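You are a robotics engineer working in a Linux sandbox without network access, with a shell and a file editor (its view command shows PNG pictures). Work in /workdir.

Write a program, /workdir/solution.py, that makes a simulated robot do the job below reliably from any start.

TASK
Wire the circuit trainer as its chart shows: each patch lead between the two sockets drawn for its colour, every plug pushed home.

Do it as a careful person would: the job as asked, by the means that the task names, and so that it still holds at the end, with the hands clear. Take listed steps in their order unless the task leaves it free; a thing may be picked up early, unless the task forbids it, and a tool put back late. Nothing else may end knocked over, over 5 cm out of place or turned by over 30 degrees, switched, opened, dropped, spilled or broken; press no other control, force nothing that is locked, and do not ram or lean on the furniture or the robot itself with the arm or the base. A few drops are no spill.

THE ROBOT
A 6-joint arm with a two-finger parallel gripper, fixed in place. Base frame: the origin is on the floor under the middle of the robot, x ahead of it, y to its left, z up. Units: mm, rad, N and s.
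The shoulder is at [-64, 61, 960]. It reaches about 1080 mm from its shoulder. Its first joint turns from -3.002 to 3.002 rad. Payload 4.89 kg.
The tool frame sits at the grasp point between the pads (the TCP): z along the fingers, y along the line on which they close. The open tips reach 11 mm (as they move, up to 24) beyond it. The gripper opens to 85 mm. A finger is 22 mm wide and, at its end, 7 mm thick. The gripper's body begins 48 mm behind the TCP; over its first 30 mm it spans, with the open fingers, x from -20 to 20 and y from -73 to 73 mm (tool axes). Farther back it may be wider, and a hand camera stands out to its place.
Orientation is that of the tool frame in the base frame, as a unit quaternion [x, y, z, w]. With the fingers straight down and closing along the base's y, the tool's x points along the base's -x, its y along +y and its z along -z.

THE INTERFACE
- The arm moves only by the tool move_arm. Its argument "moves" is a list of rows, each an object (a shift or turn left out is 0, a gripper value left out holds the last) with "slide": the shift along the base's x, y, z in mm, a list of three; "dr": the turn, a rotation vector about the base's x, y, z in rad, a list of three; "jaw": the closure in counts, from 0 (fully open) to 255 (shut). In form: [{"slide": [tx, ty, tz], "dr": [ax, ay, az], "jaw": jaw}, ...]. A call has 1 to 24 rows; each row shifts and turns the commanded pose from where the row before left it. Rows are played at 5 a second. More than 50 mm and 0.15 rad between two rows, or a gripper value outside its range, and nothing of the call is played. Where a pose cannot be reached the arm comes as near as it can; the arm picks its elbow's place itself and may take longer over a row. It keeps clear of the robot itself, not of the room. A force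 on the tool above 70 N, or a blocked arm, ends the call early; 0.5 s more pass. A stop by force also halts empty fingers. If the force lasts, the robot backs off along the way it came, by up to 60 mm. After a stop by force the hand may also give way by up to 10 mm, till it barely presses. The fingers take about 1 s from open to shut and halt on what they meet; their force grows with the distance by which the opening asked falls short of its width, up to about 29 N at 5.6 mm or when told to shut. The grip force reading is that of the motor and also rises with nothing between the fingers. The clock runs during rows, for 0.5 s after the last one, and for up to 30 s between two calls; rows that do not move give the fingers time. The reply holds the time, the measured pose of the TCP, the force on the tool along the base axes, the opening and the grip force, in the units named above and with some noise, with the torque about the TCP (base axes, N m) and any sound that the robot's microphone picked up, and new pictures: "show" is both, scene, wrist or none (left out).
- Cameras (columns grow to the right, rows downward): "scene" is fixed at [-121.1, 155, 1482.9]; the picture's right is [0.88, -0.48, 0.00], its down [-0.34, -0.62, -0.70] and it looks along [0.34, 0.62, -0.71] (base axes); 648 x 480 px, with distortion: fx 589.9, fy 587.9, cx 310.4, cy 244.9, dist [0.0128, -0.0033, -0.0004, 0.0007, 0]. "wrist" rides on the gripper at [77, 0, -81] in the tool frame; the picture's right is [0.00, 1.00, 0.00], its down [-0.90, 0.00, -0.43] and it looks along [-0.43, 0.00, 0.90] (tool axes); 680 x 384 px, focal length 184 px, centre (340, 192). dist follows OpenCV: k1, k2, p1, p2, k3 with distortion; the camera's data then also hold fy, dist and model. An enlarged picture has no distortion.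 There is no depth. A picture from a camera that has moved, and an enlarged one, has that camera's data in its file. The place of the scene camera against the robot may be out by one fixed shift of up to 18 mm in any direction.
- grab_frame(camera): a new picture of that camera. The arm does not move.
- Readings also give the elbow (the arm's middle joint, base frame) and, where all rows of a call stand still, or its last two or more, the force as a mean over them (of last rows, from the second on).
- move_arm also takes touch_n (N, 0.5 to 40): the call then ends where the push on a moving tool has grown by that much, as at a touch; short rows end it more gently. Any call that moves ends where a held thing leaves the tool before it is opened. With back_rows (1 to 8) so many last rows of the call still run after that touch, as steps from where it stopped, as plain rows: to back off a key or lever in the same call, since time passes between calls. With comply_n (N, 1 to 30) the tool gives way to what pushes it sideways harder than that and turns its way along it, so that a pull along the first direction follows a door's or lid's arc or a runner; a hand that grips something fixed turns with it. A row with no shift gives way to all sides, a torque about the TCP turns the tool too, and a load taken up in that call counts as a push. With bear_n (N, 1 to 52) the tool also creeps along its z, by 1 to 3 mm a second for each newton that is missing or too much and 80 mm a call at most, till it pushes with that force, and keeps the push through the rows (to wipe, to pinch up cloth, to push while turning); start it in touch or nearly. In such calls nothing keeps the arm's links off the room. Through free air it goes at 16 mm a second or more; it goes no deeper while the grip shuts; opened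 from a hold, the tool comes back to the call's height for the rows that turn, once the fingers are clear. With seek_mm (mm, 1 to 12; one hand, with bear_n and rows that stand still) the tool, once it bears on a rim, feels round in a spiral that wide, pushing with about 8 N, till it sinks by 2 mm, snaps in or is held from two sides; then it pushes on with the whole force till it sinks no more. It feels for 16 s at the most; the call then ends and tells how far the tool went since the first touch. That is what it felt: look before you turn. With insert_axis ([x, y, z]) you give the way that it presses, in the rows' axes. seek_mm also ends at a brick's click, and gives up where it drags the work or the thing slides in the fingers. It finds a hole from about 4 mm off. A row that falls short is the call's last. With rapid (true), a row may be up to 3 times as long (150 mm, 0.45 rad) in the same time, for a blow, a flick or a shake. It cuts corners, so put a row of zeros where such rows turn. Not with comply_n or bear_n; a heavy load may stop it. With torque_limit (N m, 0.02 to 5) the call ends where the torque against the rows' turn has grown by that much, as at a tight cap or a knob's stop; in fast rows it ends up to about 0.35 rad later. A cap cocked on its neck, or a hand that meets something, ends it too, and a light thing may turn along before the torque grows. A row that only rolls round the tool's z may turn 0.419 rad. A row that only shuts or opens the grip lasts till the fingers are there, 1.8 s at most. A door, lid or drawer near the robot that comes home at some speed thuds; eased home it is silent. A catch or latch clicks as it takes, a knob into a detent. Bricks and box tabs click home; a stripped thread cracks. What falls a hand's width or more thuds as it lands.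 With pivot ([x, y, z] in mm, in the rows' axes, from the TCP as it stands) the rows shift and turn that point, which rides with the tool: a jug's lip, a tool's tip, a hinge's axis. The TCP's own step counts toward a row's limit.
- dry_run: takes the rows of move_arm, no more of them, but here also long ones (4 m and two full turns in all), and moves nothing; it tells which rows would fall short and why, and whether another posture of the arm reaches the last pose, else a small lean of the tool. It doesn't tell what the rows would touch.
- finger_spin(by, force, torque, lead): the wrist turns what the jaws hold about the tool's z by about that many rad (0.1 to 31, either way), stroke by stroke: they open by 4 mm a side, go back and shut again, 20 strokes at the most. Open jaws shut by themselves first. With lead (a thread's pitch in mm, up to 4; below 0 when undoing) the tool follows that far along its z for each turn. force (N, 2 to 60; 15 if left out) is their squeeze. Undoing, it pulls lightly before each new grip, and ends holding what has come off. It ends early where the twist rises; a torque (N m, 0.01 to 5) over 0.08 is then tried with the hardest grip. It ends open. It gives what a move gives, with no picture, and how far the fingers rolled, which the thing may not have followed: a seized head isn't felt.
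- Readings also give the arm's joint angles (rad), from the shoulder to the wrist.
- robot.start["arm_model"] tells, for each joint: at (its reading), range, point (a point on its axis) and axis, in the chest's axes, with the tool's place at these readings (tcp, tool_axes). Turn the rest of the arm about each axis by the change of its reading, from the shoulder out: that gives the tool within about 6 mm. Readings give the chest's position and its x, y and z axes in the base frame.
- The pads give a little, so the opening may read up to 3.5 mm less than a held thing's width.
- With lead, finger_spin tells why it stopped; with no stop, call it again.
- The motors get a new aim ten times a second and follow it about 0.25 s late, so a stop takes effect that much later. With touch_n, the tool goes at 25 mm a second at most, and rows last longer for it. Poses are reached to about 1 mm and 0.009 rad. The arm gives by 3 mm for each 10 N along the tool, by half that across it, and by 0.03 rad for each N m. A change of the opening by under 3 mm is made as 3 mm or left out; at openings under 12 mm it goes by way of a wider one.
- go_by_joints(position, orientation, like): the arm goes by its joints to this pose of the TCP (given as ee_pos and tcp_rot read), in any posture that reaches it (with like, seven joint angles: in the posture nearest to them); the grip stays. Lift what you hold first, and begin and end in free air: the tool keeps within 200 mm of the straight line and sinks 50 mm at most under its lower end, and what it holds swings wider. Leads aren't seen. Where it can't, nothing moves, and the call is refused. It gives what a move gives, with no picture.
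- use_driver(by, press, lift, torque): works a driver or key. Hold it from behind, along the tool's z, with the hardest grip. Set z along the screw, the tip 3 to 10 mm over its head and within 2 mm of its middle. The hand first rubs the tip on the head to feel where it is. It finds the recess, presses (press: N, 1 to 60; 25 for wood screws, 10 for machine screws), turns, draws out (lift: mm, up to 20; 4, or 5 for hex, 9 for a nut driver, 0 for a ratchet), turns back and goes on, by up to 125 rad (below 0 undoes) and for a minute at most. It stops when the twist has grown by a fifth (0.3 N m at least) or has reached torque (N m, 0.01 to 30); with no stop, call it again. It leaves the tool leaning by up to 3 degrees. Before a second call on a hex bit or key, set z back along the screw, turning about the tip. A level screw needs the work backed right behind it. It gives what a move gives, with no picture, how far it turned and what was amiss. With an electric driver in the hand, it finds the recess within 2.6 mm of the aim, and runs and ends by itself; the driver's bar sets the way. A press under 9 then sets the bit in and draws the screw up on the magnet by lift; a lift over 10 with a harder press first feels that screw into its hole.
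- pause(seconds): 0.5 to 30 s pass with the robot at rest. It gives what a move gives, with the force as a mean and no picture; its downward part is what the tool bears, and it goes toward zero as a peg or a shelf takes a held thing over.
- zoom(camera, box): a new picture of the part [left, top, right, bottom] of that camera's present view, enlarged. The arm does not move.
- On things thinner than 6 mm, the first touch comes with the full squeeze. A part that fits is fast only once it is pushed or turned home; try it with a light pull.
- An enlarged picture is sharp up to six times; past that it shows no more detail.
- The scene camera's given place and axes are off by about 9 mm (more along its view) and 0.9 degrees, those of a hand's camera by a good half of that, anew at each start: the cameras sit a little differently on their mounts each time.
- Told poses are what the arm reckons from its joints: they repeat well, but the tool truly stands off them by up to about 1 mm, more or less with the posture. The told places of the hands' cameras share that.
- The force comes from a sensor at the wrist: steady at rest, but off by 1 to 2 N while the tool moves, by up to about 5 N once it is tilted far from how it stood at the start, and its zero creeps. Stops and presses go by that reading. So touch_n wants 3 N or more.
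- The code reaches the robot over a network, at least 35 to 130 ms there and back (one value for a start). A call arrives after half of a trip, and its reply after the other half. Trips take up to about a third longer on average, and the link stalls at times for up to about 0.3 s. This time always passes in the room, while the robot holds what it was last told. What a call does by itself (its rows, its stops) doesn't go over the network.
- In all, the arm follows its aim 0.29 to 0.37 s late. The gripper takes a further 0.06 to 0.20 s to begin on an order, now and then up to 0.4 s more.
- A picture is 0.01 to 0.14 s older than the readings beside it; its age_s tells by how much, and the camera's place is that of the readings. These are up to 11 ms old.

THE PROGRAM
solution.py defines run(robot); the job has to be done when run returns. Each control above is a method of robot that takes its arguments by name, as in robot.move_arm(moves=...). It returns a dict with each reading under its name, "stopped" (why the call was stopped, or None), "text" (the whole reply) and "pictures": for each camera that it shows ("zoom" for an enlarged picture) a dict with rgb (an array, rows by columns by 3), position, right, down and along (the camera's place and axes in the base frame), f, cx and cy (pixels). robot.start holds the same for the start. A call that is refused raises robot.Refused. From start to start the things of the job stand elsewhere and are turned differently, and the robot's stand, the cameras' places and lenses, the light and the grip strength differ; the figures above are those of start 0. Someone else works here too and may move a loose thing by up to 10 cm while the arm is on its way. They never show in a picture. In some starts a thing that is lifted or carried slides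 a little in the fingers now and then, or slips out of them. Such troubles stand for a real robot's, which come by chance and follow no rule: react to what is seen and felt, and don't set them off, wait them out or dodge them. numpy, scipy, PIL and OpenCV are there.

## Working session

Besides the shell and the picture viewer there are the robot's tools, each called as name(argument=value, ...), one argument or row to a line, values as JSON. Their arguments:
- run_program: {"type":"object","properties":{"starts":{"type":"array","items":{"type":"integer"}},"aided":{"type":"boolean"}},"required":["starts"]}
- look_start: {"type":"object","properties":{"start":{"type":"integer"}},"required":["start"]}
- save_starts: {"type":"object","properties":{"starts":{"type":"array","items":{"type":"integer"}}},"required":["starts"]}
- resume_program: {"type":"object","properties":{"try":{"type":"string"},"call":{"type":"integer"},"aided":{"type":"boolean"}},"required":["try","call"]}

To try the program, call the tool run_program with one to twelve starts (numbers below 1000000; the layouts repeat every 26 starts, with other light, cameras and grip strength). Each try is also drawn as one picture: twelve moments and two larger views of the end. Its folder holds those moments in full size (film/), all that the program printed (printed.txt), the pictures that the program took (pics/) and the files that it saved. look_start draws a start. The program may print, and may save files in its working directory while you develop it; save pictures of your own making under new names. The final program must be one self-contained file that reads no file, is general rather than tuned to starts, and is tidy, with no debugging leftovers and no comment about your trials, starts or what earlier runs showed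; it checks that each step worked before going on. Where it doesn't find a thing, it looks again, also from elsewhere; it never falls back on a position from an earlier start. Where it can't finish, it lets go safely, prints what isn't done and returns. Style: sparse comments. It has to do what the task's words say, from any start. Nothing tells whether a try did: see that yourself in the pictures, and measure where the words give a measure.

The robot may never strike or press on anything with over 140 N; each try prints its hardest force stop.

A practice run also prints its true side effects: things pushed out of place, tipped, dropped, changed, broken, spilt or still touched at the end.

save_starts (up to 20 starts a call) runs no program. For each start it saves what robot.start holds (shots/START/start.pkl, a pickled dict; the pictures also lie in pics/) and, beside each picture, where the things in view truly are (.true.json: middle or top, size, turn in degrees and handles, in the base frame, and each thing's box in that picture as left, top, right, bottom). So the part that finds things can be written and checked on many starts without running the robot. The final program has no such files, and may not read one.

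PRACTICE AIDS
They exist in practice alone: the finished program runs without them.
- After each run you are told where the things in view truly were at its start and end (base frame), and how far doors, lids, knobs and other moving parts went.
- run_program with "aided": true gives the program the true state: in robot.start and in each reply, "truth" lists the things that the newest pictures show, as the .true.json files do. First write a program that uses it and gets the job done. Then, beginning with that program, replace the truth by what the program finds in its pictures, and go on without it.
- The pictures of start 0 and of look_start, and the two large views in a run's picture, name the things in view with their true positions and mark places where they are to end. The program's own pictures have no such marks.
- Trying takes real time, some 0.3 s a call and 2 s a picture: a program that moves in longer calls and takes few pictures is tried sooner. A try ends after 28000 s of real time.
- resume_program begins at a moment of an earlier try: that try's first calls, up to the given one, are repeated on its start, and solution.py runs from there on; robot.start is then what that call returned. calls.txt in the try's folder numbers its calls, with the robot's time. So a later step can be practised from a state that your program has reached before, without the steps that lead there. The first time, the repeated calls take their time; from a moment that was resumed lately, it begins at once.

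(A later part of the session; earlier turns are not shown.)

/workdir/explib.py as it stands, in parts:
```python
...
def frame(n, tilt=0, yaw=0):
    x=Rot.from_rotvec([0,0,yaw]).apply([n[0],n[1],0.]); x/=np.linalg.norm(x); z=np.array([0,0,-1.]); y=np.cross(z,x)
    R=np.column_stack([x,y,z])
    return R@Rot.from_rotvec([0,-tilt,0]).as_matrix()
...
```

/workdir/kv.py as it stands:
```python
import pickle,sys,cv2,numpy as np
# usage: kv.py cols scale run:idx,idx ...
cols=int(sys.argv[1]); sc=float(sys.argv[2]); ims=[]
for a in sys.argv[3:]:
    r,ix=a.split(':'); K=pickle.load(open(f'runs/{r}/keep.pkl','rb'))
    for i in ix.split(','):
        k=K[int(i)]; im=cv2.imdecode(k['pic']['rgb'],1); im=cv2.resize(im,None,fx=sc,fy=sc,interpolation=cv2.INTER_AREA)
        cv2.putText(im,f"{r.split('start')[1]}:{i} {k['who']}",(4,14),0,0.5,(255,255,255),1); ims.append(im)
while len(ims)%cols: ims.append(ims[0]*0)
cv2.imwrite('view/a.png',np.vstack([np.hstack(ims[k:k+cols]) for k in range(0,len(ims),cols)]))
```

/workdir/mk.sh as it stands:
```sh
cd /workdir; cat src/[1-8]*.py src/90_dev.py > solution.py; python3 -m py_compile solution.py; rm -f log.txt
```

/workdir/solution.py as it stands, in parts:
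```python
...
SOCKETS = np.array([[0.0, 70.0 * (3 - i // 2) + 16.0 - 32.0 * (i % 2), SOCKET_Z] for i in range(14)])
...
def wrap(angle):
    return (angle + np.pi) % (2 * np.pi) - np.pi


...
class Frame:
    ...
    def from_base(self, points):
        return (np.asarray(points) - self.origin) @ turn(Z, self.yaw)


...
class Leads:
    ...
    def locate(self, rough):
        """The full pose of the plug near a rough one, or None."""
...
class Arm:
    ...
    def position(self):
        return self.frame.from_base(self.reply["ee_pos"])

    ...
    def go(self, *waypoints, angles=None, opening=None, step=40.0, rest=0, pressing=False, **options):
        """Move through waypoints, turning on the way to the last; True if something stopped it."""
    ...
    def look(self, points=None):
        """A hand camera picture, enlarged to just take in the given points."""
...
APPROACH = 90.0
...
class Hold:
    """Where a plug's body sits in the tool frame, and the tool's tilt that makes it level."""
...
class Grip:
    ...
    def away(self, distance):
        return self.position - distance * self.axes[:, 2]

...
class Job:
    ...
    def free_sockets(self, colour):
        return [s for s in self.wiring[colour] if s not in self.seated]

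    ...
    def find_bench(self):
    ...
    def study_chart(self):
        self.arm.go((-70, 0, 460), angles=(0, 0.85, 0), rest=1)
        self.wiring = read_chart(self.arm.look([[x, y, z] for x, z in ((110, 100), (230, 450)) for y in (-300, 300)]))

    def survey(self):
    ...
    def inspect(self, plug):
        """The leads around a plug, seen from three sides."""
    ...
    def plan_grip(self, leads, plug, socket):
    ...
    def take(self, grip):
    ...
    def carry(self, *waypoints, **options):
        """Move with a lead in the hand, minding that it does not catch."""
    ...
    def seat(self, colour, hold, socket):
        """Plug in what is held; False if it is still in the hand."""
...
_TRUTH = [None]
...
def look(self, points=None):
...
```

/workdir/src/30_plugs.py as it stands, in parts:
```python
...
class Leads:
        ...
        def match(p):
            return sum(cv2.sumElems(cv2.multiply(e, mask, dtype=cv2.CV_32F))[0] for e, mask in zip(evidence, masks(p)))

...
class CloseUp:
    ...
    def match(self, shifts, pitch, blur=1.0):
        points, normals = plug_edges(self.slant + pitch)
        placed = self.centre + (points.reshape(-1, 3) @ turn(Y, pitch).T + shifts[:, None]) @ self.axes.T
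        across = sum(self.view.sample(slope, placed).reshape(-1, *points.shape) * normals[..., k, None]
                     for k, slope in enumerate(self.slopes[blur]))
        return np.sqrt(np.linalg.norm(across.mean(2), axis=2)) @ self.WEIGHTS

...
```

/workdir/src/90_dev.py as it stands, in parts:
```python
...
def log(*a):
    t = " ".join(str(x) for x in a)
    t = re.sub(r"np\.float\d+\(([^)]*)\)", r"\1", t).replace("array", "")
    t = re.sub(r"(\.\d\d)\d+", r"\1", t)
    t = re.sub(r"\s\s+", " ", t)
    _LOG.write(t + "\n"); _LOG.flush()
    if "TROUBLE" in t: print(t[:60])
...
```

run_program(
  starts=[1,2,4,5,23],
  aided=true,
)

```text
start 1: the program ran to its end; ended at 882 s after 501 calls; force stops 1, the hardest at 74 N; side effects: none; picture: runs/012_start1/film.png
truly, at the start (base frame, mm): red patch lead middle [293.0, 738.0, 742.0]; red patch plug middle [203.0, 795.0, 745.0], turned 47.0 degrees; red patch plug middle [229.0, 823.0, 745.0], turned 47.0 degrees; orange patch lead middle [85.0, 591.0, 742.0]; orange patch plug middle [4.0, 659.0, 745.0], turned 40.0 degrees; orange patch plug middle [33.0, 683.0, 745.0], turned 40.0 degrees; yellow patch lead middle [189.0, 614.0, 742.0]; yellow patch plug middle [92.0, 654.0, 745.0], turned 57.0 degrees; yellow patch plug middle [112.0, 686.0, 745.0], turned 57.0 degrees; green patch lead middle [-89.0, 403.0, 742.0]; green patch plug middle [-126.0, 503.0, 745.0], turned 10.0 degrees; green patch plug middle [-88.0, 509.0, 745.0], turned 10.0 degrees; blue patch lead middle [346.0, 819.0, 742.0]; blue patch plug middle [247.0, 856.0, 745.0], turned 60.0 degrees; blue patch plug middle [266.0, 888.0, 745.0], turned 60.0 degrees; purple patch lead middle [185.0,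 704.0, 742.0]
truly, at the end (base frame, mm): red patch lead middle [293.0, 738.0, 742.0]; red patch plug middle [204.0, 797.0, 745.0], turned 45.0 degrees; red patch plug middle [229.0, 823.0, 745.0], turned 47.0 degrees; orange patch lead middle [187.0, 718.0, 757.0]; orange patch plug middle [140.0, 610.0, 750.0], turned 108.0 degrees; orange patch plug middle [79.0, 789.0, 780.0], turned 45.0 degrees; yellow patch lead middle [194.0, 723.0, 768.0]; yellow patch plug middle [104.0, 809.0, 780.0], turned 45.0 degrees; yellow patch plug middle [231.0, 671.0, 747.0], turned -176.0 degrees; green patch lead middle [-89.0, 403.0, 742.0]; green patch plug middle [-126.0, 503.0, 745.0], turned 10.0 degrees; green patch plug middle [-88.0, 509.0, 745.0], turned 10.0 degrees; blue patch lead middle [346.0, 819.0, 742.0]; blue patch plug middle [247.0, 856.0, 745.0], turned 60.0 degrees; blue patch plug middle [266.0, 888.0, 745.0], turned 60.0 degrees; purple patch lead middle [50.0, 649.0, 771.0]
 TROUBLE the plug is not where it was
 TROUBLE the plug is not where it was
 TROUBLE the plug is not where it was
 TROUBLE the plug is not where it was
 TROUBLE the plug is not where it was
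 TROUBLE the fingers shut on nothing
 TROUBLE the fingers shut on nothing
seated 7

start 2: the program ran to its end; ended at 1096 s after 591 calls; force stops 0; side effects: none; picture: runs/012_start2/film.png
truly, at the start (base frame, mm): red patch lead middle [700.0, 387.0, 744.0]; red patch plug middle [692.0, 495.0, 745.0], turned -7.0 degrees; red patch plug middle [727.0, 487.0, 746.0], turned -2.0 degrees; orange patch lead middle [485.0, 414.0, 742.0]; orange patch plug middle [460.0, 516.0, 745.0], turned 3.0 degrees; orange patch plug middle [498.0, 519.0, 745.0], turned 3.0 degrees; yellow patch lead middle [542.0, 388.0, 743.0]; yellow patch plug middle [540.0, 493.0, 745.0], turned -5.0 degrees; yellow patch plug middle [570.0, 489.0, 745.0], turned -7.0 degrees; green patch lead middle [358.0, 415.0, 744.0]; green patch plug middle [306.0, 508.0, 745.0], turned 18.0 degrees; green patch plug middle [342.0, 520.0, 745.0], turned 17.0 degrees; blue patch lead middle [764.0, 398.0, 744.0]; blue patch plug middle [792.0, 495.0, 745.0], turned -27.0 degrees; blue patch plug middle [830.0, 486.0, 745.0], turned -28.0 degrees; purple patch lead middle [598.0, 382.0, 742.0]
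truly, at the end (base frame, mm): red patch lead middle [448.0, 489.0, 767.0]; red patch plug middle [334.0, 554.0, 780.0], turned 1.0 degrees; red patch plug middle [474.0, 554.0, 780.0], turned 150.0 degrees; orange patch lead middle [522.0, 482.0, 768.0]; orange patch plug middle [506.0, 553.0, 780.0], turned 0.0 degrees; orange patch plug middle [614.0, 554.0, 780.0], turned 0.0 degrees; yellow patch lead middle [685.0, 459.0, 759.0]; yellow patch plug middle [646.0, 554.0, 780.0], turned 0.0 degrees; yellow patch plug middle [754.0, 554.0, 780.0], turned 0.0 degrees; green patch lead middle [767.0, 481.0, 770.0]; green patch plug middle [684.0, 554.0, 780.0], turned 0.0 degrees; green patch plug middle [786.0, 554.0, 780.0], turned -180.0 degrees; blue patch lead middle [693.0, 447.0, 751.0]; blue patch plug middle [739.0, 515.0, 745.0], turned -48.0 degrees; blue patch plug middle [716.0, 554.0, 780.0], turned 0.0 degrees; purple patch lead middle [492.0, 462.0, 761.0]
 TROUBLE the fingers shut on nothing
seated 13

start 4: the program ran to its end; ended at 993 s after 571 calls; force stops 0; side effects: none; picture: runs/012_start4/film.png
truly, at the start (base frame, mm): red patch lead middle [334.0, 774.0, 742.0]; red patch plug middle [235.0, 812.0, 745.0], turned 58.0 degrees; red patch plug middle [255.0, 845.0, 745.0], turned 58.0 degrees; orange patch lead middle [131.0, 546.0, 742.0]; orange patch plug middle [80.0, 639.0, 745.0], turned 18.0 degrees; orange patch plug middle [116.0, 651.0, 745.0], turned 19.0 degrees; yellow patch lead middle [205.0, 567.0, 742.0]; yellow patch plug middle [165.0, 665.0, 745.0], turned 12.0 degrees; yellow patch plug middle [202.0, 673.0, 745.0], turned 12.0 degrees; green patch lead middle [51.0, 483.0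, 742.0]; green patch plug middle [-32.0, 550.0, 745.0], turned 41.0 degrees; green patch plug middle [-3.0, 575.0, 745.0], turned 41.0 degrees; blue patch lead middle [488.0, 799.0, 742.0]; blue patch plug middle [382.0, 805.0, 745.0], turned 77.0 degrees; blue patch plug middle [391.0, 842.0, 745.0], turned 77.0 degrees; purple patch lead middle [239.0, 691.0, 742.0]
truly, at the end (base frame, mm): red patch lead middle [67.0, 589.0, 767.0]; red patch plug middle [-50.0, 593.0, 780.0], turned -141.0 degrees; red patch plug middle [49.0, 692.0, 780.0], turned 45.0 degrees; orange patch lead middle [161.0, 678.0, 766.0]; orange patch plug middle [72.0, 714.0, 780.0], turned 45.0 degrees; orange patch plug middle [148.0, 791.0, 780.0], turned 13.0 degrees; yellow patch lead middle [280.0, 786.0, 769.0]; yellow patch plug middle [247.0, 890.0, 780.0], turned -148.0 degrees; yellow patch plug middle [171.0, 814.0, 780.0], turned -135.0 degrees; green patch lead middle [284.0, 874.0, 779.0]; green patch plug middle [198.0, 840.0, 780.0], turned 45.0 degrees; green patch plug middle [273.0, 909.0, 780.0], turned -135.0 degrees; blue patch lead middle [214.0, 744.0, 765.0]; blue patch plug middle [224.0, 859.0, 780.0], turned 44.0 degrees; blue patch plug middle [99.0, 741.0, 780.0], turned 45.0 degrees; purple patch lead middle [129.0, 643.0, 759.0]
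seated 14

start 5: the program ran to its end; ended at 965 s after 536 calls; force stops 0; side effects: none; picture: runs/012_start5/film.png
truly, at the start (base frame, mm): red patch lead middle [740.0, 279.0, 742.0]; red patch plug middle [702.0, 378.0, 745.0], turned 10.0 degrees; red patch plug middle [740.0, 385.0, 745.0], turned 10.0 degrees; orange patch lead middle [485.0, 349.0, 742.0]; orange patch plug middle [462.0, 452.0, 745.0], turned 2.0 degrees; orange patch plug middle [500.0, 453.0, 745.0], turned 2.0 degrees; yellow patch lead middle [568.0, 336.0, 742.0]; yellow patch plug middle [532.0, 436.0, 745.0], turned 10.0 degrees; yellow patch plug middle [569.0, 442.0, 745.0], turned 10.0 degrees; green patch lead middle [334.0, 267.0, 742.0]; green patch plug middle [299.0, 367.0, 745.0], turned 9.0 degrees; green patch plug middle [336.0, 373.0, 745.0], turned 9.0 degrees; blue patch lead middle [865.0, 303.0, 742.0]; blue patch plug middle [809.0, 393.0, 745.0], turned 22.0 degrees; blue patch plug middle [844.0, 407.0, 745.0], turned 22.0 degrees; purple patch lead middle [674.0, 351.0, 742.0]
truly, at the end (base frame, mm): red patch lead middle [746.0, 279.0, 742.0]; red patch plug middle [702.0, 378.0, 746.0], turned 10.0 degrees; red patch plug middle [765.0, 387.0, 745.0], turned 4.0 degrees; orange patch lead middle [560.0, 406.0, 763.0]; orange patch plug middle [506.0, 504.0, 780.0], turned 0.0 degrees; orange patch plug middle [614.0, 503.0, 780.0], turned 0.0 degrees; yellow patch lead middle [695.0, 406.0, 760.0]; yellow patch plug middle [646.0, 504.0, 780.0], turned 0.0 degrees; yellow patch plug middle [754.0, 504.0, 780.0], turned 0.0 degrees; green patch lead middle [746.0, 424.0, 766.0]; green patch plug middle [684.0,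 504.0, 780.0], turned 0.0 degrees; green patch plug middle [786.0, 504.0, 780.0], turned 0.0 degrees; blue patch lead middle [869.0, 259.0, 742.0]; blue patch plug middle [822.0, 372.0, 745.0], turned 15.0 degrees; blue patch plug middle [924.0, 350.0, 745.0], turned -10.0 degrees; purple patch lead middle [623.0, 400.0, 760.0]
 TROUBLE the fingers met something
 TROUBLE the fingers met something
 TROUBLE the fingers shut on nothing
 TROUBLE the fingers met something
 TROUBLE the lead slipped out
seated 9

start 23: the program ran to its end; ended at 1020 s after 561 calls; force stops 0; side effects: none; picture: runs/012_start23/film.png
truly, at the start (base frame, mm): red patch lead middle [324.0, -530.0, 742.0]; red patch plug middle [426.0, -558.0, 745.0], turned -114.0 degrees; red patch plug middle [410.0, -592.0, 745.0], turned -114.0 degrees; orange patch lead middle [497.0, -335.0, 742.0]; orange patch plug middle [589.0, -388.0, 745.0], turned -130.0 degrees; orange patch plug middle [565.0, -417.0, 745.0], turned -130.0 degrees; yellow patch lead middle [428.0, -439.0, 743.0]; yellow patch plug middle [534.0, -448.0, 745.0], turned -110.0 degrees; yellow patch plug middle [522.0, -489.0, 745.0], turned -104.0 degrees; green patch lead middle [736.0, -191.0, 742.0]; green patch plug middle [770.0, -291.0, 745.0], turned -171.0 degrees; green patch plug middle [733.0, -297.0, 745.0], turned -171.0 degrees; blue patch lead middle [192.0, -543.0, 742.0]; blue patch plug middle [297.0, -552.0, 745.0], turned -105.0 degrees; blue patch plug middle [287.0, -589.0, 745.0], turned -105.0 degrees; purple patch lead middle [415.0, -435.0, 745.0]
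truly, at the end (base frame, mm): red patch lead middle [330.0, -402.0, 757.0]; red patch plug middle [415.0, -440.0, 747.0], turned -140.0 degrees; red patch plug middle [397.0, -497.0, 780.0], turned -106.0 degrees; orange patch lead middle [476.0, -474.0, 774.0]; orange patch plug middle [599.0, -466.0, 780.0], turned -135.0 degrees; orange patch plug middle [523.0, -543.0, 780.0], turned -135.0 degrees; yellow patch lead middle [417.0, -533.0, 776.0]; yellow patch plug middle [501.0, -566.0, 780.0], turned -136.0 degrees; yellow patch plug middle [425.0, -642.0, 780.0], turned -135.0 degrees; green patch lead middle [390.0, -544.0, 794.0]; green patch plug middle [468.0, -586.0, 779.0], turned -135.0 degrees; green patch plug middle [402.0, -665.0, 780.0], turned 45.0 degrees; blue patch lead middle [477.0, -511.0, 770.0]; blue patch plug middle [573.0, -494.0, 780.0], turned -135.0 degrees; blue patch plug middle [452.0, -616.0, 780.0], turned -135.0 degrees; purple patch lead middle [593.0, -409.0, 780.0]
 TROUBLE the fingers shut on nothing
 TROUBLE the fingers shut on nothing
seated 12
```

```bash
cd /workdir; cat > lg.sh <<'E'
# compact log: lg.sh run [from]
python3 - "$@" <<'P'
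import sys,re
r=sys.argv[1]; t0=float(sys.argv[2]) if len(sys.argv)>2 else 0; t1=float(sys.argv[3]) if len(sys.argv)>3 else 1e9
out=[];on=t0==0;pics=[]
for l in open(f'/workdir/runs/{r}/log.txt'):
    l=l.rstrip()
    m=re.match(r'\s*\[pic (\d+) (\w+)',l)
    if m: pics.append(m.group(1)); continue
    if '->' in l: on=t0<=float(l.split()[0])<=t1
    l=re.sub(r'stopped in row \d+: ','',l); l=re.sub(r'the force on the tool changed.*','force',l); l=re.sub(r'; the commanded.*','',l)
    l=re.sub(r'-?\d\.\d+e-\d+','0',l); l=re.sub(r'(\d\d\.\d)\d',r'\1',l)
    if on: print(l[:170],('#'+pics[0]+('-'+pics[-1] if len(pics)>1 else '')) if pics else '')
    pics=[]
P
E
sh lg.sh 012_start1 | grep -v "entered\|pushed\|in hand"
```

```text
bench [ 34.8 757.0 740.2] 2.35 [ 0.72 5.66 4.24 0. -0.01 -0. ] 0.05 [14, 11, 13, 13, 10, 14] #0-5
21.9 orange -> 8 [-56. 54. 5.5] -0.08 0.96 #6-8
 plug [-57.7 54.5 5.5 ] -0.08 0.0 0.86 grip [-14.9 1.3 20.8] [-0.09 0.15 0. ] 23 0.57 0.00 #9-11
 gripped 10.8 27.5 [-0.08 -0.03 0.17] [-0.1 0.89 0.24] 
 seated -0.75 #14
66.9 orange -> 5 [-52. 84. 5.5] 0.61 0.97 #15-16
 plug [-52. 84.2 5.75] 0.58 0.0 0.88 grip [-13.2 -8.76 21.9 ] [0.59 0.45 0. ] 23 0.60 0.00 #17-19
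 gripped 10.8 27.0 [-0.27 -0.3 0.54] [ 0.72 -0.06 -0.93] 
 seated -0.5 #22
109.0 yellow -> 12 [-110. -6. 5.5] 0.17 0.97 #23-24
 plug [-111.5 -6. 5.5] 0.22 0.0 0.83 grip [-14.5 -3.33 20.8] [0.22 0.15 0. ] 23 0.78 0.02 #25-27
 gripped 11.2 27.1 [0.09 0.02 0.22] [-0.08 -0.08 0.04] 
 caught! [-129.8 -63.2 123.9] [ 2.83 2.54 -2.5 ] force 
 laying down! 
 lay down at -170.0 54.0 0.39 
 caught! [-141.0 -35.0 128.4] [ 4.31 0.21 -2.8 ] force 
144.5 black -> 1 [-82. 176. 5.5] 0.17 0.88 #28-29
 plug [-83.7 175.2 5.5 ] 0.16 0.0 0.77 grip [-14.7 -2.41 20.8] [0.16 0.15 0. ] 23 0.57 0.00 #30-32
 gripped 10.8 27.2 [-0.11 -0.04 0.34] [-0.02 -0.53 -0.26] 
 seated -0.25 #35
185.8 black -> 3 [-52. 126. 5.5] -0.43 0.87 #36-37
 plug [-54.5 127.2 5.5 ] -0.46 0.0 0.73 grip [-11.7 5.83 21.6] [-0.46 0.3 0. ] 23 0.41 0.00 #38-40
 gripped 11.2 27.1 [-0.69 -0.37 0.44] [-0. -0.59 -0.46] 
 seated -0.5 #43
228.4 yellow -> 9 [-122. 26. 5.5] 0.34 0.89 #44-45
 plug [-122.5 25. 5.5] 0.34 0.0 0.76 grip [-13.3 -7. 20.8] [0.35 0.15 0. ] 23 0.98 0.02 #46-48
 gripped 11.2 26.5 [-0.41 -0.01 0.03] [ 0.31 -0.9 0.34] 
 seated 4.25 ! #51
272.2 yellow -> 12 [-82. -14. 5.5] 1.39 0.99 #52-53
 plug [-82.5 -13.7 6.75] 1.40 0.01 0.86 grip [ -4.77 -18.7 21.0] [ 1.41 0.7 -0.08] 18 2.41 0.08 #54-56
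 gripped 11.2 27.1 [ 0.15 -0.32 0.52] [ 0.41 0. -0.26] 
 caught! [-104.8 -116.6 122.8] [ 0.85 2.55 -1.3 ] force 
 laying down! 
 lay down at -170.0 16.2 1.20 
 caught! [-148.2 -45.3 129.1] [ 4.03 -0.78 -2.5 ] force 
314.0 yellow -> 12 [-136. -26. 5.5] 1.57 0.97 #57-58
 plug [-136.2 -25.5 7. ] 1.55 0.0 0.74 grip [ 1.98 -1.52 19.5 ] [1.56 0. 0. ] 23 3.03 0.09 #59-61
 gripped 14.8 26.4 [ 0. 0.45 -0.11] [ 0.25 -0.42 -0.09] 
 laying down! 
 lay down at -190.0 4.5 1.6 
351.4 yellow -> 12 [-182. -2. 5.5] 2.00 0.99 #62-63
 plug [-183. -2.5 9. ] 2.01 0.11 0.80 grip [ 2.95 -3.89 22.2] [2.22 0.15 0. ] 23 2.22 0.03 #64-66
 gripped 12.0 26.3 [0.2 0.18 0.25] [0.21 0.18 0.19] 
 missed! [-15.7 -1.06 0.09] [-1.48 -0.07 -0.7 ] 
 sought [-9.14 2.48 -2.61] [-7.5 0.16 0.22] None 
 seated None ! #69
424.6 yellow -> 12 [ -30. -196. 5.5] 0.08 0.88 #70-71
 TROUBLE the plug is not where it was #72-74
435.9 yellow -> 12 [ -30. -196. 5.5] 0.08 0.85 #75-76
 TROUBLE the plug is not where it was #77-79
447.2 yellow -> 12 [ -30. -196. 5.5] 0.08 0.86 #80-81
 TROUBLE the plug is not where it was #82-84
458.6 yellow -> 12 [ -30. -196. 5.5] 0.08 0.87 #85-86
 TROUBLE the plug is not where it was #87-89
469.9 yellow -> 12 [ -30. -196. 5.5] 0.08 0.90 #90-91
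 TROUBLE the plug is not where it was #92-94
481.2 purple -> 2 [-46. -48. 5.5] 0 0.99 #95-96
 plug [-46.2 -47.5 5.5 ] 0.01 0.0 0.83 grip [-40. -0.5 19. ] [0.01 0. 0. ] 15 2.11 0.00 cable! #97-99
 gripped 2.8 26.7 [-0.18 0.26 0.03] [-0.47 -0.17 0.31] 
 laying down! 
 lay down at -170.0 27.5 0.0 
518.2 purple -> 2 [-170. 28. 5.5] 0 0.99 #100-101
 plug [-169.5 28. 6. ] 0.01 0.01 0.89 grip [-15.7 -0.2 22.1] [0.01 0.45 0. ] 23 0.61 0.00 #102-104
 gripped 10.8 27.1 [-1.42 -0.6 0.2 ] [0.26 0.14 0.04] 
 laying down! 
 lay down at -170.0 73.0 0.0 
562.8 purple -> 7 [-164. -42. 5.5] -1.04 0.99 #106-107
 plug [-164.2 -39.7 6.5 ] -1.04 0.0 0.87 grip [-6.56 11.3 21.5] [-1.05 0.6 0. ] 23 1.34 0.05 #108-110
 gripped 11.2 26.5 [-1.74 -0.73 0.23] [ 0.38 0.03 -0.8 ] 
 laying down! 
 lay down at -200.0 -69.7 -1.20 
606.6 purple -> 2 [-142. 94. 5.5] 0.78 0.99 #112-113
 plug [-143. 93. 6.] 0.77 -0.03 0.91 grip [-11.4 -11.1 21.4 ] [0.77 0.45 0. ] 23 0.56 0.00 #114-116
 gripped 11.2 26.5 [-1.02 -0.47 0.27] [0.04 0.41 0.32] 
 seated -0.75 #119
653.1 purple -> 7 [-170. 32. 5.5] -2.00 0.99 #120-121
 plug [-170.7 33. 7.25] -2.05 0.12 0.89 grip [ 6.9 13.0 23.6] [-2.06 0.15 0. ] 23 0.49 0.00 #122-124
 gripped 11.2 26.9 [-0.49 0.28 -0.52] [-1.12 0.04 -0.25] 
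 seated -0.0 #127
699.4 yellow -> 12 [ -32. -196. 5.5] 0.08 0.90 #128-129
 plug [ -37.7 -190.7 14.7] 3.01 -0.47 0.59 grip [-3.19 0.4 25.7] [ 3.02 -0.15 0. ] 23 7.90 0.00 #130-132
 gripped 11.2 27.0 [-0.74 -0.18 0.04] [-0.27 -0.24 0.15] 
 laying down! 
 lay down at -190.0 -100.7 1.6 
 caught! [-188.6 -98.2 37.2] [-0.64 -0.07 0. ] force 
746.4 yellow -> 12 [-182. -96. 5.5] -1.91 0.98 #133-134
 plug [-181. -94. 8.5] -1.91 0.2 0.90 grip [-0.46 -1.26 20.1] [-1.92 -0.15 0. ] 18 3.89 0.13 #135-137
 gripped 11.5 27.3 [ 0.3 -0.52 1.65] [ 0.19 -0.47 0.76] 
 laying down! 
 lay down at -220.0 -109.0 -1.6 
794.2 yellow -> 12 [-186. -100. 5.5] -1.74 0.94 #139-140
 plug [-186.2 -97.7 8.5 ] -1.74 0.10 0.88 grip [ 5.46 19.4 23.9] [-1.75 0.45 0. ] 23 4.27 0.22 #141-143
 gripped 2.5 26.8 [-0.59 0.07 0.74] [-0.26 0.61 0.16] 
 TROUBLE the fingers shut on nothing 
818.9 yellow -> 12 [-182. -102. 5.5] -1.74 0.88 #144-145
 plug [-182.5 -102.5 6.75] -1.72 0.03 0.86 grip [ 6.5 43.1 25.6] [-1.72 0.3 0. ] 15 4.33 0.13 cable! #146-148
 gripped 3.2 26.9 [-0.42 -0.09 0.01] [ 0.05 -0.08 0.02] 
 laying down! 
 lay down at -220.0 -87.5 -1.6 
856.0 yellow -> 12 [-184. -74. 5.5] -2.00 0.92 #149-150
 plug [-184. -71.2 14. ] -2.00 0.35 0.84 grip [ 3.62 12.5 27.9] [-2.01 0.15 0. ] 23 4.40 0.19 #151-153
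 gripped 2.5 26.8 [-0.48 0.03 0.16] [ 0.18 -0.71 0.18] 
 TROUBLE the fingers shut on nothing 
```

```bash
cd /workdir && python3 kv.py 3 0.75 012_start1:23,24,25,28,29,44,52,53,57,70,71,69; grep -n "force" runs/012_start1/calls.txt | head -5; grep -n "70 N\|above" runs/012_start1/calls.txt | head
```

```text
(no output)
```

View /workdir/view/a.png

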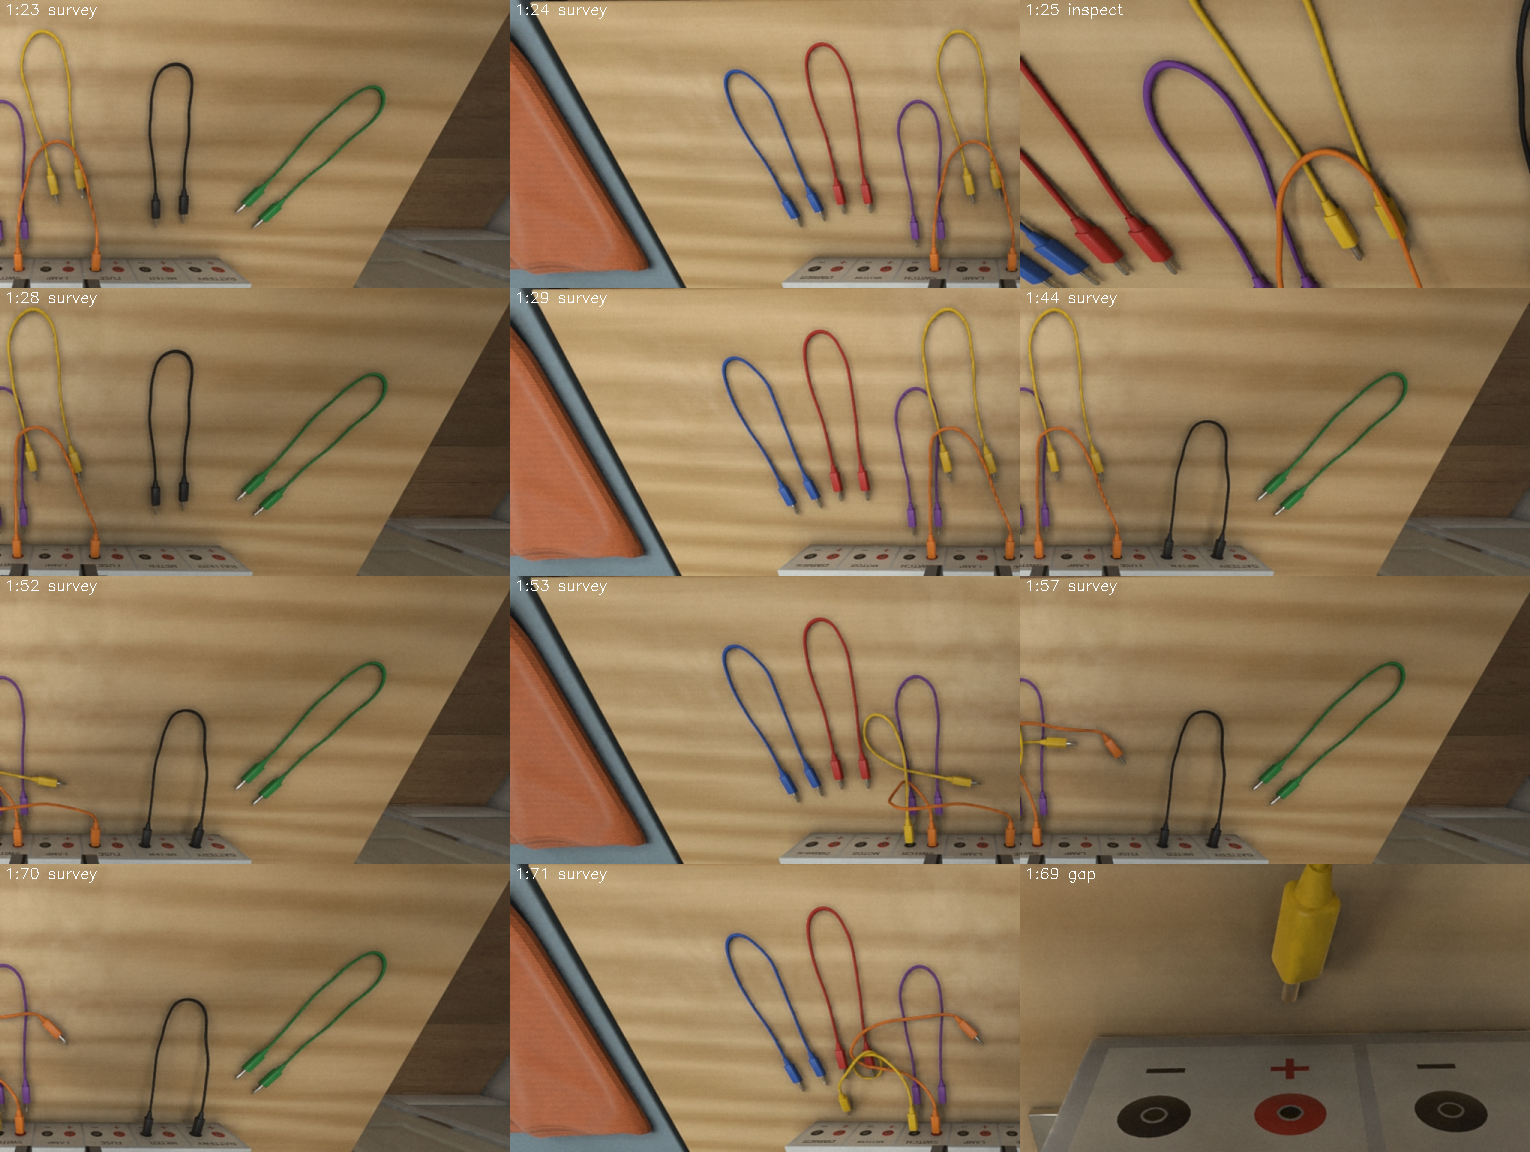

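```bash
cd /workdir && sh lg.sh 012_start5 | grep -v "entered\|pushed\|in hand\|gripped 1[01]" | cut -c1-150; grep -n -i "74\b" runs/012_start1/calls.txt | head -3; head -3 runs/012_start1/calls.txt; grep -n -i "stop" runs/012_start1/calls.txt | cut -c1-200 | head
```

```text
bench [560.2 510.5 740.4] 1.56 [ 1.75 -0.31 -0.67 -0. -0.01 0. ] 0.08 [14, 14, 13, 14, 10, 14] #0-5
22.0 orange -> 8 [-64. 58. 5.5] 0 0.95 #6-8
 plug [-64.2 59. 5.75] 0.02 0.0 0.87 grip [-15.8 -0.4 21.9 ] [0.02 0.45 0. ] 23 0.77 0.01 #9-11
 seated -0.5 #14
67.3 orange -> 5 [-62. 88. 5.5] 0.78 0.98 #15-16
 plug [-63. 87. 5.5] 0.81 0.0 0.87 grip [-10.3 -10.8 20.8] [0.81 0.15 0. ] 23 0.50 0.00 #17-19
 seated -0.25 #22
110.2 yellow -> 12 [-74. -10. 5.5] 0.17 0.99 #23-24
 plug [-75.2 -10.5 6. ] 0.17 -0.01 0.85 grip [-14.7 -2.59 20.4] [0.17 0.15 0. ] 23 0.54 0.00 #25-27
 seated -0.75 #30
158.0 yellow -> 9 [-60. 2. 5.5] 0.69 0.97 #31-32
 plug [-59.5 2.75 7.25] 0.64 0.11 0.84 grip [-14.0 -10.6 24.0] [0.65 0.3 0. ] 23 0.61 0.00 #33-35
 laying down! 
 lay down at -190.0 -42.2 0.80 
198.9 yellow -> 9 [-182. -32. 5.5] 1.30 0.96 #37-38
 plug [-181.7 -31. 7.25] 1.30 0.12 0.81 grip [ -6.31 -15.8 23.0] [1.31 0.6 0. ] 23 1.03 0.01 #39-41
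 laying down! 
 lay down at -210.0 -1.0 1.20 
256.4 yellow -> 9 [-208. -4. 5.5] 1.65 0.98 #45-46
 plug [-208. -3.5 7. ] 1.68 0.08 0.78 grip [ 3.86 -17.4 23.4] [1.68 0.3 0.08] 23 0.97 0.00 #47-49
 seated -0.75 #52
303.3 black -> 3 [-70. 190. 5.5] 0.26 0.92 #53-54
 plug [-71.7 190. 5.5 ] 0.22 0.0 0.74 grip [-14.5 -3.33 20.8] [0.22 0.15 0. ] 23 0.54 0.00 #55-57
 seated -0.0 #60
347.3 black -> 1 [-76. 224. 5.5] 0.69 0.86 #61-62
 plug [-75.7 224.2 5.5 ] 0.64 0.0 0.76 grip [-12.6 -9.57 21.9 ] [0.65 0.45 0. ] 23 0.58 0.00 #63-65
 seated -0.5 #68
391.6 purple -> 7 [ -62. -130. 5.5] 0 0.99 #69-70
 plug [ -61.2 -130. 5.5 ] 0.03 0.0 0.88 grip [-15.8 -0.59 21.9 ] [0.04 0.45 0. ] 23 0.65 0.00 #71-73
 seated -1.0 #76
436.2 purple -> 2 [-30. -54. 5.5] -0.26 0.67 #77-78
 plug [-26.7 -55.5 5.75] -0.29 -0.01 0.74 grip [-96.9 16.6 18.7] [0.1 0. 0. ] 15 3.80 0.08 cable! #79-81
 gripped 2.9 30.8 [-0.37 0.18 0.43] [-0.11 0.13 0.19] 
 caught! [-122.1 -38.4 88.1] [ 3.7 -0.79 -2.3 ] force 
 lay down at -190.0 -40.5 -0.39 
 caught! [-124.5 -37.4 86.8] [ 5.4 -1.29 -3.2 ] force 
464.0 purple -> 2 [-28. -24. 5.5] 0.08 0.78 #82-83
 plug [-27.7 -23. 6. ] 0.11 -0.01 0.86 grip [-39.7 -4.48 18.5 ] [0.11 0. 0. ] 15 3.34 0.08 cable! #84-86
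 touched at! [ 1.55 -0.37 4.49] 
 TROUBLE the fingers met something 
481.8 purple -> 2 [-34. -22. 5.5] 0.17 0.80 #87-88
 plug [-27.7 -22. 5.5 ] 0.09 0.0 0.84 grip [-39.7 -4.58 19. ] [0.2 0. 0. ] 15 3.53 0.03 cable! #89-91
 gripped 2.9 30.7 [-0.56 0.08 0.51] [-0.79 -0.18 0.29] 
 caught! [-66.8 -25.9 63.7] [ 1.2 0.8 -2.4] force 
 lay down at -170.0 53.0 0.0 
 caught! [-72.1 -22.6 62.2] [ 4. 0.71 -3.4 ] force 
507.5 purple -> 2 [-36. -18. 5.5] 0.08 0.86 #92-93
 plug [-32. -14.7 6.25] 0.17 -0.01 0.83 grip [-50.8 -10.7 18.2] [0.27 0. 0. ] 15 4.39 0.14 cable! #94-96
 touched at! [1.85 0.55 6.29] 
 TROUBLE the fingers met something 
525.7 purple -> 2 [-38. -18. 5.5] 0.52 0.81 #97-98
 plug [-30.2 -13.7 6.5 ] 0.21 -0.02 0.81 grip [-123.5 -57.8 20.1] [1.01 0.3 0. ] 15 4.33 0.08 cable! #99-101
 gripped 2.2 30.5 [ 0.27 -0.03 -0.11] [-0.56 0.08 0.11] 
 laying down! 
 lay down at -170.0 46.2 0.39 
 caught! [-197.9 -75.4 128.5] [ 4.4 1.11 -2.5 ] force 
560.4 purple -> 2 [-50. -28. 5.5] 0.34 0.92 #102-103
 plug [-54. -29. 6.25] 0.26 0.0 0.86 grip [-85.5 -18.6 18.2] [0.26 0. 0. ] 15 3.87 0.09 cable! #104-106
 touched at! [0.18 0.03 2.49] 
 gripped 0.7 30.6 [-0.76 0.86 2.37] [0.08 0.33 2.29] 
 TROUBLE the fingers shut on nothing 
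580.4 purple -> 2 [-50. -28. 5.5] 0.34 0.91 #107-108
 plug [-53.7 -29.2 6. ] 0.28 0.0 0.85 grip [-38.5 -10.7 18.5 ] [0.19 0. 0. ] 15 3.95 0.12 cable! #109-111
 gripped 4.3 6.3 [1.06 1.23 4.27] [ 0.33 -0.72 1.59] 
 caught! [-90.9 -40.2 81.1] [ 2.6 0.2 -3. ] force 
 lay down at -190.0 -29.2 0.39 
 caught! [-109.5 -39.9 81.5] [ 5. 1.71 -2.3 ] force 
614.0 purple -> 2 [-48. -32. 5.5] 0.17 0.89 #112-113
 plug [-50. -31.2 5.75] 0.34 0.0 0.83 grip [-60.6 -19.5 18.7] [0.25 0. 0. ] 15 4.92 0.17 cable! #114-116
 touched at! [ 1.22 -0.04 5.09] 
 TROUBLE the fingers met something 
632.0 purple -> 2 [-50. -32. 5.5] 0.17 0.92 #117-118
 plug [-49.7 -31. 5.75] 0.34 0.0 0.83 grip [-83.6 -26.0 18.7] [0.35 0. 0. ] 15 5.23 0.12 cable! #119-121
 touched at! [ 0.85 -0.05 2.59] 
 gripped 1.4 30.7 [-0.01 -0.32 1.96] [ 0.85 -0.15 2.29] 
 caught! [-132.0 -55.9 116.4] [ 4. 1.51 -2.6 ] force 
 lay down at -190.0 -31.0 0.39 
 TROUBLE the lead slipped out 
657.5 purple -> 2 [-54. -28. 5.5] 0.34 0.89 #122-123
 plug [-55.5 -29.5 6.25] 0.29 0.0 0.80 grip [-16.7 -7.25 21.5] [0.3 0.6 0. ] 23 5.03 0.14 #124-126
 caught! [-108.6 -48.4 85.4] [ 1.9 -0.7 -2.3] force 
 lay down at -190.0 -29.5 0.39 
 caught! [-118.9 -48.1 84.7] [-0.3 -0.3 -1. ] force 
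688.1 green -> 10 [-150. 260. 5.5] 0.17 0.99 #127-128
 plug [-150. 259.2 5.5 ] 0.14 0.0 0.78 grip [-14.8 -2.23 20.8] [0.15 0.15 0. ] 23 0.48 0.00 #129-131
 seated -0.75 #134
744.9 green -> 13 [-166. 24. 5.5] 1.57 0.95 #135-136
 plug [-167. 23. 5.5] 1.62 0.0 0.84 grip [ 0.79 -15.8 24.9 ] [1.62 0.45 0. ] 23 1.84 0.07 #137-139
 laying down! 
 lay down at -210.0 23.0 1.6 
800.4 green -> 13 [-200. 12. 5.5] 1.91 0.91 #141-142
 plug [-198.5 11.2 10. ] 1.93 0.25 0.75 grip [ 2.69 -13.8 24.8 ] [ 2.03 0.45 -0.15] 18 2.21 0.05 #143-145
 laying down! 
 lay down at -240.0 -18.7 1.20 
 caught! [-247.5 -31.4 34.3] [ 0.1 -0.5 0.9] force 
860.2 green -> 13 [-254. -28. 5.5] 1.30 0.93 #147-148
 plug [-254. -27. 6.5] 1.39 0.05 0.78 grip [-0.86 -4.91 21.4] [1.4 0.15 0. ] 23 1.07 0.00 #149-151
 seated -1.0 #154
913.6 blue -> 11 [-110. -288. 5.5] 0.34 0.99 #155-156
 plug [-109.2 -286.7 5.5 ] 0.38 0.0 0.84 grip [-16.7 -6.84 21.5] [0.39 0.6 0. ] 23 0.72 0.00 #157-159
 laying down! 
 lay down at -170.0 -361.7 0.0 
74:74 113.9 s move_arm
108:108 174.8 s move_arm
173:173 274.8 s move_arm
1 5.0 s move_arm
2 5.1 s grab_frame
3 7.1 s move_arm
```

```bash
cd /workdir && cat > exp2.py <<'E'

def truth_of(job, colour):
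    job.arm.look()
    out = []
    for t in _TRUTH[0] or []:
        if t["name"] == colour + " patch plug":
            out.append((job.arm.frame.from_base(t["centre"]).round(), round(np.degrees(wrap(np.radians(t["yaw"]) - job.arm.frame.yaw))), t["tilt"]))
    return out

def _run(robot):
    job = Job(robot); arm = job.arm
    job.find_bench(); job.study_chart()
    for colour, k, socket, spot in (("black", 0, 1, (-210, 170)), ("red", 0, 0, (-220, 170)), ("yellow", 1, 12, (-220, -130))):
        job.survey()
        rough = job.loose[colour][k]
        leads = job.inspect(rough); plug = leads.locate(rough)
        grip = job.plan_grip(leads, plug, socket)
        job.take(grip)
        hold = Hold((plug.centre - arm.position) @ arm.axes * (1, 0, 1), grip.angles[1] + plug.pitch)
        for z in (120, 200, 280, 360, 420):
            arm.go((-130, plug.centre[1], z), angles=(0, 0.15, 0), step=25, rest=1)
            log(colour, "z", z, truth_of(job, colour), arm.force)
        robot.pause(seconds=2)
        log(colour, "rest", truth_of(job, colour), arm.force)
        arm.go((spot[0] + 60, spot[1], 420), step=25, rest=1)
        for _ in range(4):
            log(colour, "over", truth_of(job, colour)); robot.pause(seconds=0.7)
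        a = arm.target; b = np.array([-80, SOCKETS[socket, 1], 130])
        for s in (0.2, 0.35, 0.5, 0.75, 1):
            arm.go(a + s * (b - a), step=15, rest=1)
            log(colour, "land", arm.position.round(), truth_of(job, colour))
        job.seat(colour, hold, socket)
        job.survey(); log(colour, "end", truth_of(job, colour))
        rough = job.loose[colour][0]
        leads = job.inspect(rough); plug = leads.locate(rough)
        socket = job.free_sockets(colour)[0]
        grip = job.plan_grip(leads, plug, socket)
        job.take(grip)
        hold = Hold((plug.centre - arm.position) @ arm.axes * (1, 0, 1), grip.angles[1] + plug.pitch)
        job.carry(grip.away(APPROACH)); job.seat(colour, hold, socket)
    job.survey()
E
sh mk.sh; cat exp2.py >> solution.py
```

```text
(no output)
```

run_program(
  starts=[0],
  aided=true,
)

```text
start 0: the program ran to its end; ended at 358 s after 272 calls; force stops 0; side effects: none; picture: runs/013_start0/film.png
truly, at the start (base frame, mm): red patch lead middle [300.0, 781.0, 744.0]; red patch plug middle [218.0, 845.0, 745.0], turned 42.0 degrees; red patch plug middle [237.0, 869.0, 745.0], turned 40.0 degrees; orange patch lead middle [193.0, 578.0, 742.0]; orange patch plug middle [105.0, 638.0, 745.0], turned 45.0 degrees; orange patch plug middle [132.0, 665.0, 745.0], turned 45.0 degrees; yellow patch lead middle [190.0, 676.0, 742.0]; yellow patch plug middle [90.0, 709.0, 745.0], turned 62.0 degrees; yellow patch plug middle [108.0, 743.0, 745.0], turned 62.0 degrees; green patch lead middle [127.0, 503.0, 742.0]; green patch plug middle [21.0, 509.0, 745.0], turned 76.0 degrees; green patch plug middle [30.0, 546.0, 745.0], turned 76.0 degrees; blue patch lead middle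 [379.0, 772.0, 742.0]; blue patch plug middle [319.0, 859.0, 745.0], turned 24.0 degrees; blue patch plug middle [353.0, 874.0, 745.0], turned 24.0 degrees; purple patch lead middle [254.0, 749.0, 742.0]
truly, at the end (base frame, mm): red patch lead middle [32.0, 608.0, 762.0]; red patch plug middle [-85.0, 628.0, 780.0], turned 45.0 degrees; red patch plug middle [14.0, 727.0, 780.0], turned 45.0 degrees; orange patch lead middle [193.0, 578.0, 742.0]; orange patch plug middle [105.0, 638.0, 745.0], turned 45.0 degrees; orange patch plug middle [132.0, 665.0, 745.0], turned 45.0 degrees; yellow patch lead middle [248.0, 822.0, 761.0]; yellow patch plug middle [135.0, 849.0, 780.0], turned 56.0 degrees; yellow patch plug middle [212.0, 925.0, 780.0], turned 45.0 degrees; green patch lead middle [129.0, 509.0, 742.0]; green patch plug middle [30.0, 537.0, 745.0], turned 68.0 degrees; green patch plug middle [31.0, 548.0, 745.0], turned 74.0 degrees; blue patch lead middle [379.0, 772.0, 742.0]; blue patch plug middle [319.0, 859.0, 745.0], turned 24.0 degrees; blue patch plug middle [353.0, 874.0, 745.0], turned 24.0 degrees; purple patch lead middle [253.0, 749.0, 742.0]
```

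```bash
cd /workdir && sh lg.sh 013_start0 | cut -c1-170
```

```text
bench [ 70.6 791.9 740.2] 2.35 [-5.57 0.64 -3.42 0. -0.01 -0.01] 0.05 [14, 14, 14, 13, 10, 14] #0-5
 gripped 10.9 28.8 [ 0.59 -0.78 0.69] [ 0.23 -0.11 0.56] #6-11
black z 120 [] [ 0.57 -0.71 0.2 ] #12
black z 200 [] [-0.35 -0.64 -0.1 ] #13
black z 280 [] [ 0.42 -0.71 -1.1 ] #14
black z 360 [] [ 0.28 -0.71 -0.8 ] #15
black z 420 [] [-0.14 -0.99 -0.4 ] #16
black rest [] [-0.14 -0.99 -0.4 ] #17
black over [] #18
black over [] #19
black over [] #20
black over [] #21
black land [-136. 175. 362.] [] #22
black land [-125. 179. 319.] [] #23
black land [-115. 183. 275.] [] #24
black land [-97. 188. 203.] [] #25
black land [-80. 194. 130.] [] #26
 in hand [0.43 0.22 0.43] -0.57 1.08 #27
 in hand [-0.6 0. 1.52] -1.43 0.78 #28
 entered [-8.31 -0.16 0.79] [-2.4 -0.28 2.8 ] 
 pushed [ 0.75 -0.02 0.29] [-23.3 0.47 5.4 ] 
 seated -0.0 #29
black end [] #30-32
 gripped 11.2 28.3 [ 0.39 -0.39 0.55] [ 0.82 0.71 -0.74] #33-35
 in hand [0.15 0.15 0.7 ] 0 0.98 #36
 in hand [ 1.7 0.42 -1.3 ] -1.71 0.82 #37
 entered [-9.62 0.33 0.05] [-4.67 -1.55 1.7 ] 
 pushed [0.56 0.04 0.05] [-19.6 0.6 3.56] 
 seated -0.25 #38
 gripped 11.2 27.9 [-0.55 -2.01 0.6 ] [ 1.05 -0.29 -0.15] #39-43
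red z 120 [(([-118., -141., 96.]), -90, 81), (([ -65., -173., 6.]), -93, 90)] [ 0.28 -0.71 0.4 ] #44
red z 200 [(([-118., -141., 176.]), -90, 81), (([ -71., -177., 9.]), -108, 71)] [ 0.28 -0.57 0.1 ] #45
red z 280 [(([-118., -141., 256.]), -90, 81), (([ -98., -177., 14.]), -173, 49)] [ 0.28 -0.99 0. ] #46
red z 360 [(([-118., -141., 336.]), -90, 81), (([-251., -136., 39.]), 92, 9)] [-0.21 -0.78 0.4 ] #47
red z 420 [(([-121., -139., 395.]), -90, 81), (([-175., -158., 88.]), 112, 8)] [-0.21 -0.78 -0.3 ] #48
red rest [(([-121., -139., 395.]), -90, 81), (([-190., -152., 87.]), 108, 4)] [-0.21 -0.78 -0.3 ] #49
red over [(([-149., 168., 398.]), -90, 81), (([-219., 133., 92.]), 109, 8)] #50
red over [(([-149., 168., 398.]), -90, 81), (([-221., 148., 90.]), 108, 4)] #51
red over [(([-149., 168., 398.]), -90, 81), (([-221., 153., 89.]), 108, 4)] #52
red over [(([-149., 168., 398.]), -90, 81), (([-221., 153., 89.]), 108, 4)] #53
red land [-144. 180. 363.] [(([-132., 180., 340.]), -90, 81), (([-214., 162., 32.]), 106, 3)] #54
red land [-131. 188. 320.] [(([-120., 188., 296.]), -90, 81), (([-214., 169., 20.]), 111, 15)] #55
red land [-120. 197. 276.] [(([-108., 197., 252.]), -90, 81), (([-215., 177., 16.]), 115, 40)] #56
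red land [-100. 211. 203.] [(([-89., 210., 180.]), -90, 81), (([-215., 181., 8.]), 138, 70)] #57
red land [-80. 226. 130.] [(([-69., 226., 107.]), -90, 81), (([-219., 171., 6.]), 168, 90)] #58
 in hand [-0.55 0.15 0.94] 0.28 0.83 #59
 in hand [-0.07 0.2 0.12] -0.28 0.91 #60
 entered [-10.5 -0.24 0.28] [-5.37 -0.42 1.4 ] 
 pushed [0.17 0.03 0.58] [-22.7 -0.04 2.75] 
 seated -0.5 #61
red end [(([ -6., 226., 40.]), -90, 90), (([-215., 168., 7.]), 165, 89)] #62-64
 gripped 10.9 29.1 [0.44 0.08 0.9 ] [ 0.41 0.49 -0.2 ] #65-67
 in hand [ 0.44 0.42 -0.07] -4.29 0.84 #68
 in hand [-1.29 -0.07 1.36] -0.85 0.78 #69
 entered [-7.75 0.03 0.36] [-3.25 0.99 2.3 ] 
 pushed [0.17 0.02 0.36] [-24. 2.98 5.51] 
 seated -0.0 #70
 gripped 11.2 28.7 [-0.38 -0.14 0.52] [ 0.51 -0.33 0.41] #71-75
yellow z 120 [(([-77., 45., 6.]), -83, 90), (([-118., 7., 99.]), -90, 90)] [ 0.07 -0.64 -0.1 ] #76
yellow z 200 [(([-75., 49., 9.]), -69, 71), (([-118., 7., 179.]), -90, 90)] [-0.14 -0.71 -0.1 ] #77
yellow z 280 [(([-100., 47., 14.]), -4, 49), (([-118., 7., 259.]), -90, 90)] [-0.21 -1.06 0.1 ] #78
yellow z 360 [(([-251., -3., 41.]), 95, 11), (([-118., 7., 339.]), -90, 90)] [ 0.14 -1.13 0.3 ] #79
yellow z 420 [(([-171., 24., 91.]), 69, 8), (([-118., 7., 399.]), -90, 90)] [-0.21 -0.78 0.1 ] #80
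yellow rest [(([-187., 18., 90.]), 75, 4), (([-118., 7., 399.]), -90, 90)] [-0.21 -0.78 0.1 ] #81
yellow over [(([-207., -65., 96.]), 68, 15), (([-147., -130., 398.]), -90, 93)] #82
yellow over [(([-215., -100., 89.]), 73, 7), (([-147., -130., 399.]), -90, 93)] #83
yellow over [(([-217., -113., 88.]), 74, 4), (([-147., -130., 399.]), -90, 93)] #84
yellow over [(([-218., -116., 88.]), 75, 4), (([-147., -130., 399.]), -90, 93)] #85
yellow land [-143. -143. 362.] [(([-213., -122., 31.]), 76, 4), (([-130., -143., 341.]), -90, 93)] #86
yellow land [-131. -153. 319.] [(([-211., -130., 20.]), 73, 19), (([-119., -153., 297.]), -90, 93)] #87
yellow land [-119. -162. 275.] [(([-212., -137., 16.]), 66, 42), (([-107., -162., 254.]), -90, 93)] #88
yellow land [-100. -178. 202.] [(([-211., -136., 8.]), 44, 73), (([ -87., -178., 181.]), -90, 93)] #89
yellow land [ -80. -194. 130.] [(([-211., -136., 8.]), 44, 74), (([ -68., -193., 108.]), -90, 93)] #90
 in hand [ 0.1 0.15 -0.43] -3.15 1.01 #91
 in hand [ 0.48 0.35 -0.07] 0 0.86 #92
 entered [-9.83 -0.26 0.04] [-4.67 1.56 -0.2 ] 
 pushed [ 0.35 -0.13 0.04] [-18.5 5.37 1.33] 
 seated -0.0 #93
yellow end [(([-211., -136., 8.]), 44, 74), (([ -6., -194., 40.]), -90, 90)] #94-96
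 gripped 10.9 29.3 [-0.28 0.18 0.88] [-0.12 0.42 0.01] #97-99
 in hand [-0.33 0.07 -0.46] 4.01 0.73 #100
 in hand [ 0.8 0.07 -0.85] -0.28 0.91 #101
 entered [-10.1 -0.42 0.53] [-5.8 -1.27 -1.2 ] 
 pushed [ 0.22 -0.5 0.43] [-19.0 0.81 0.86] 
 seated -0.0 #102
```

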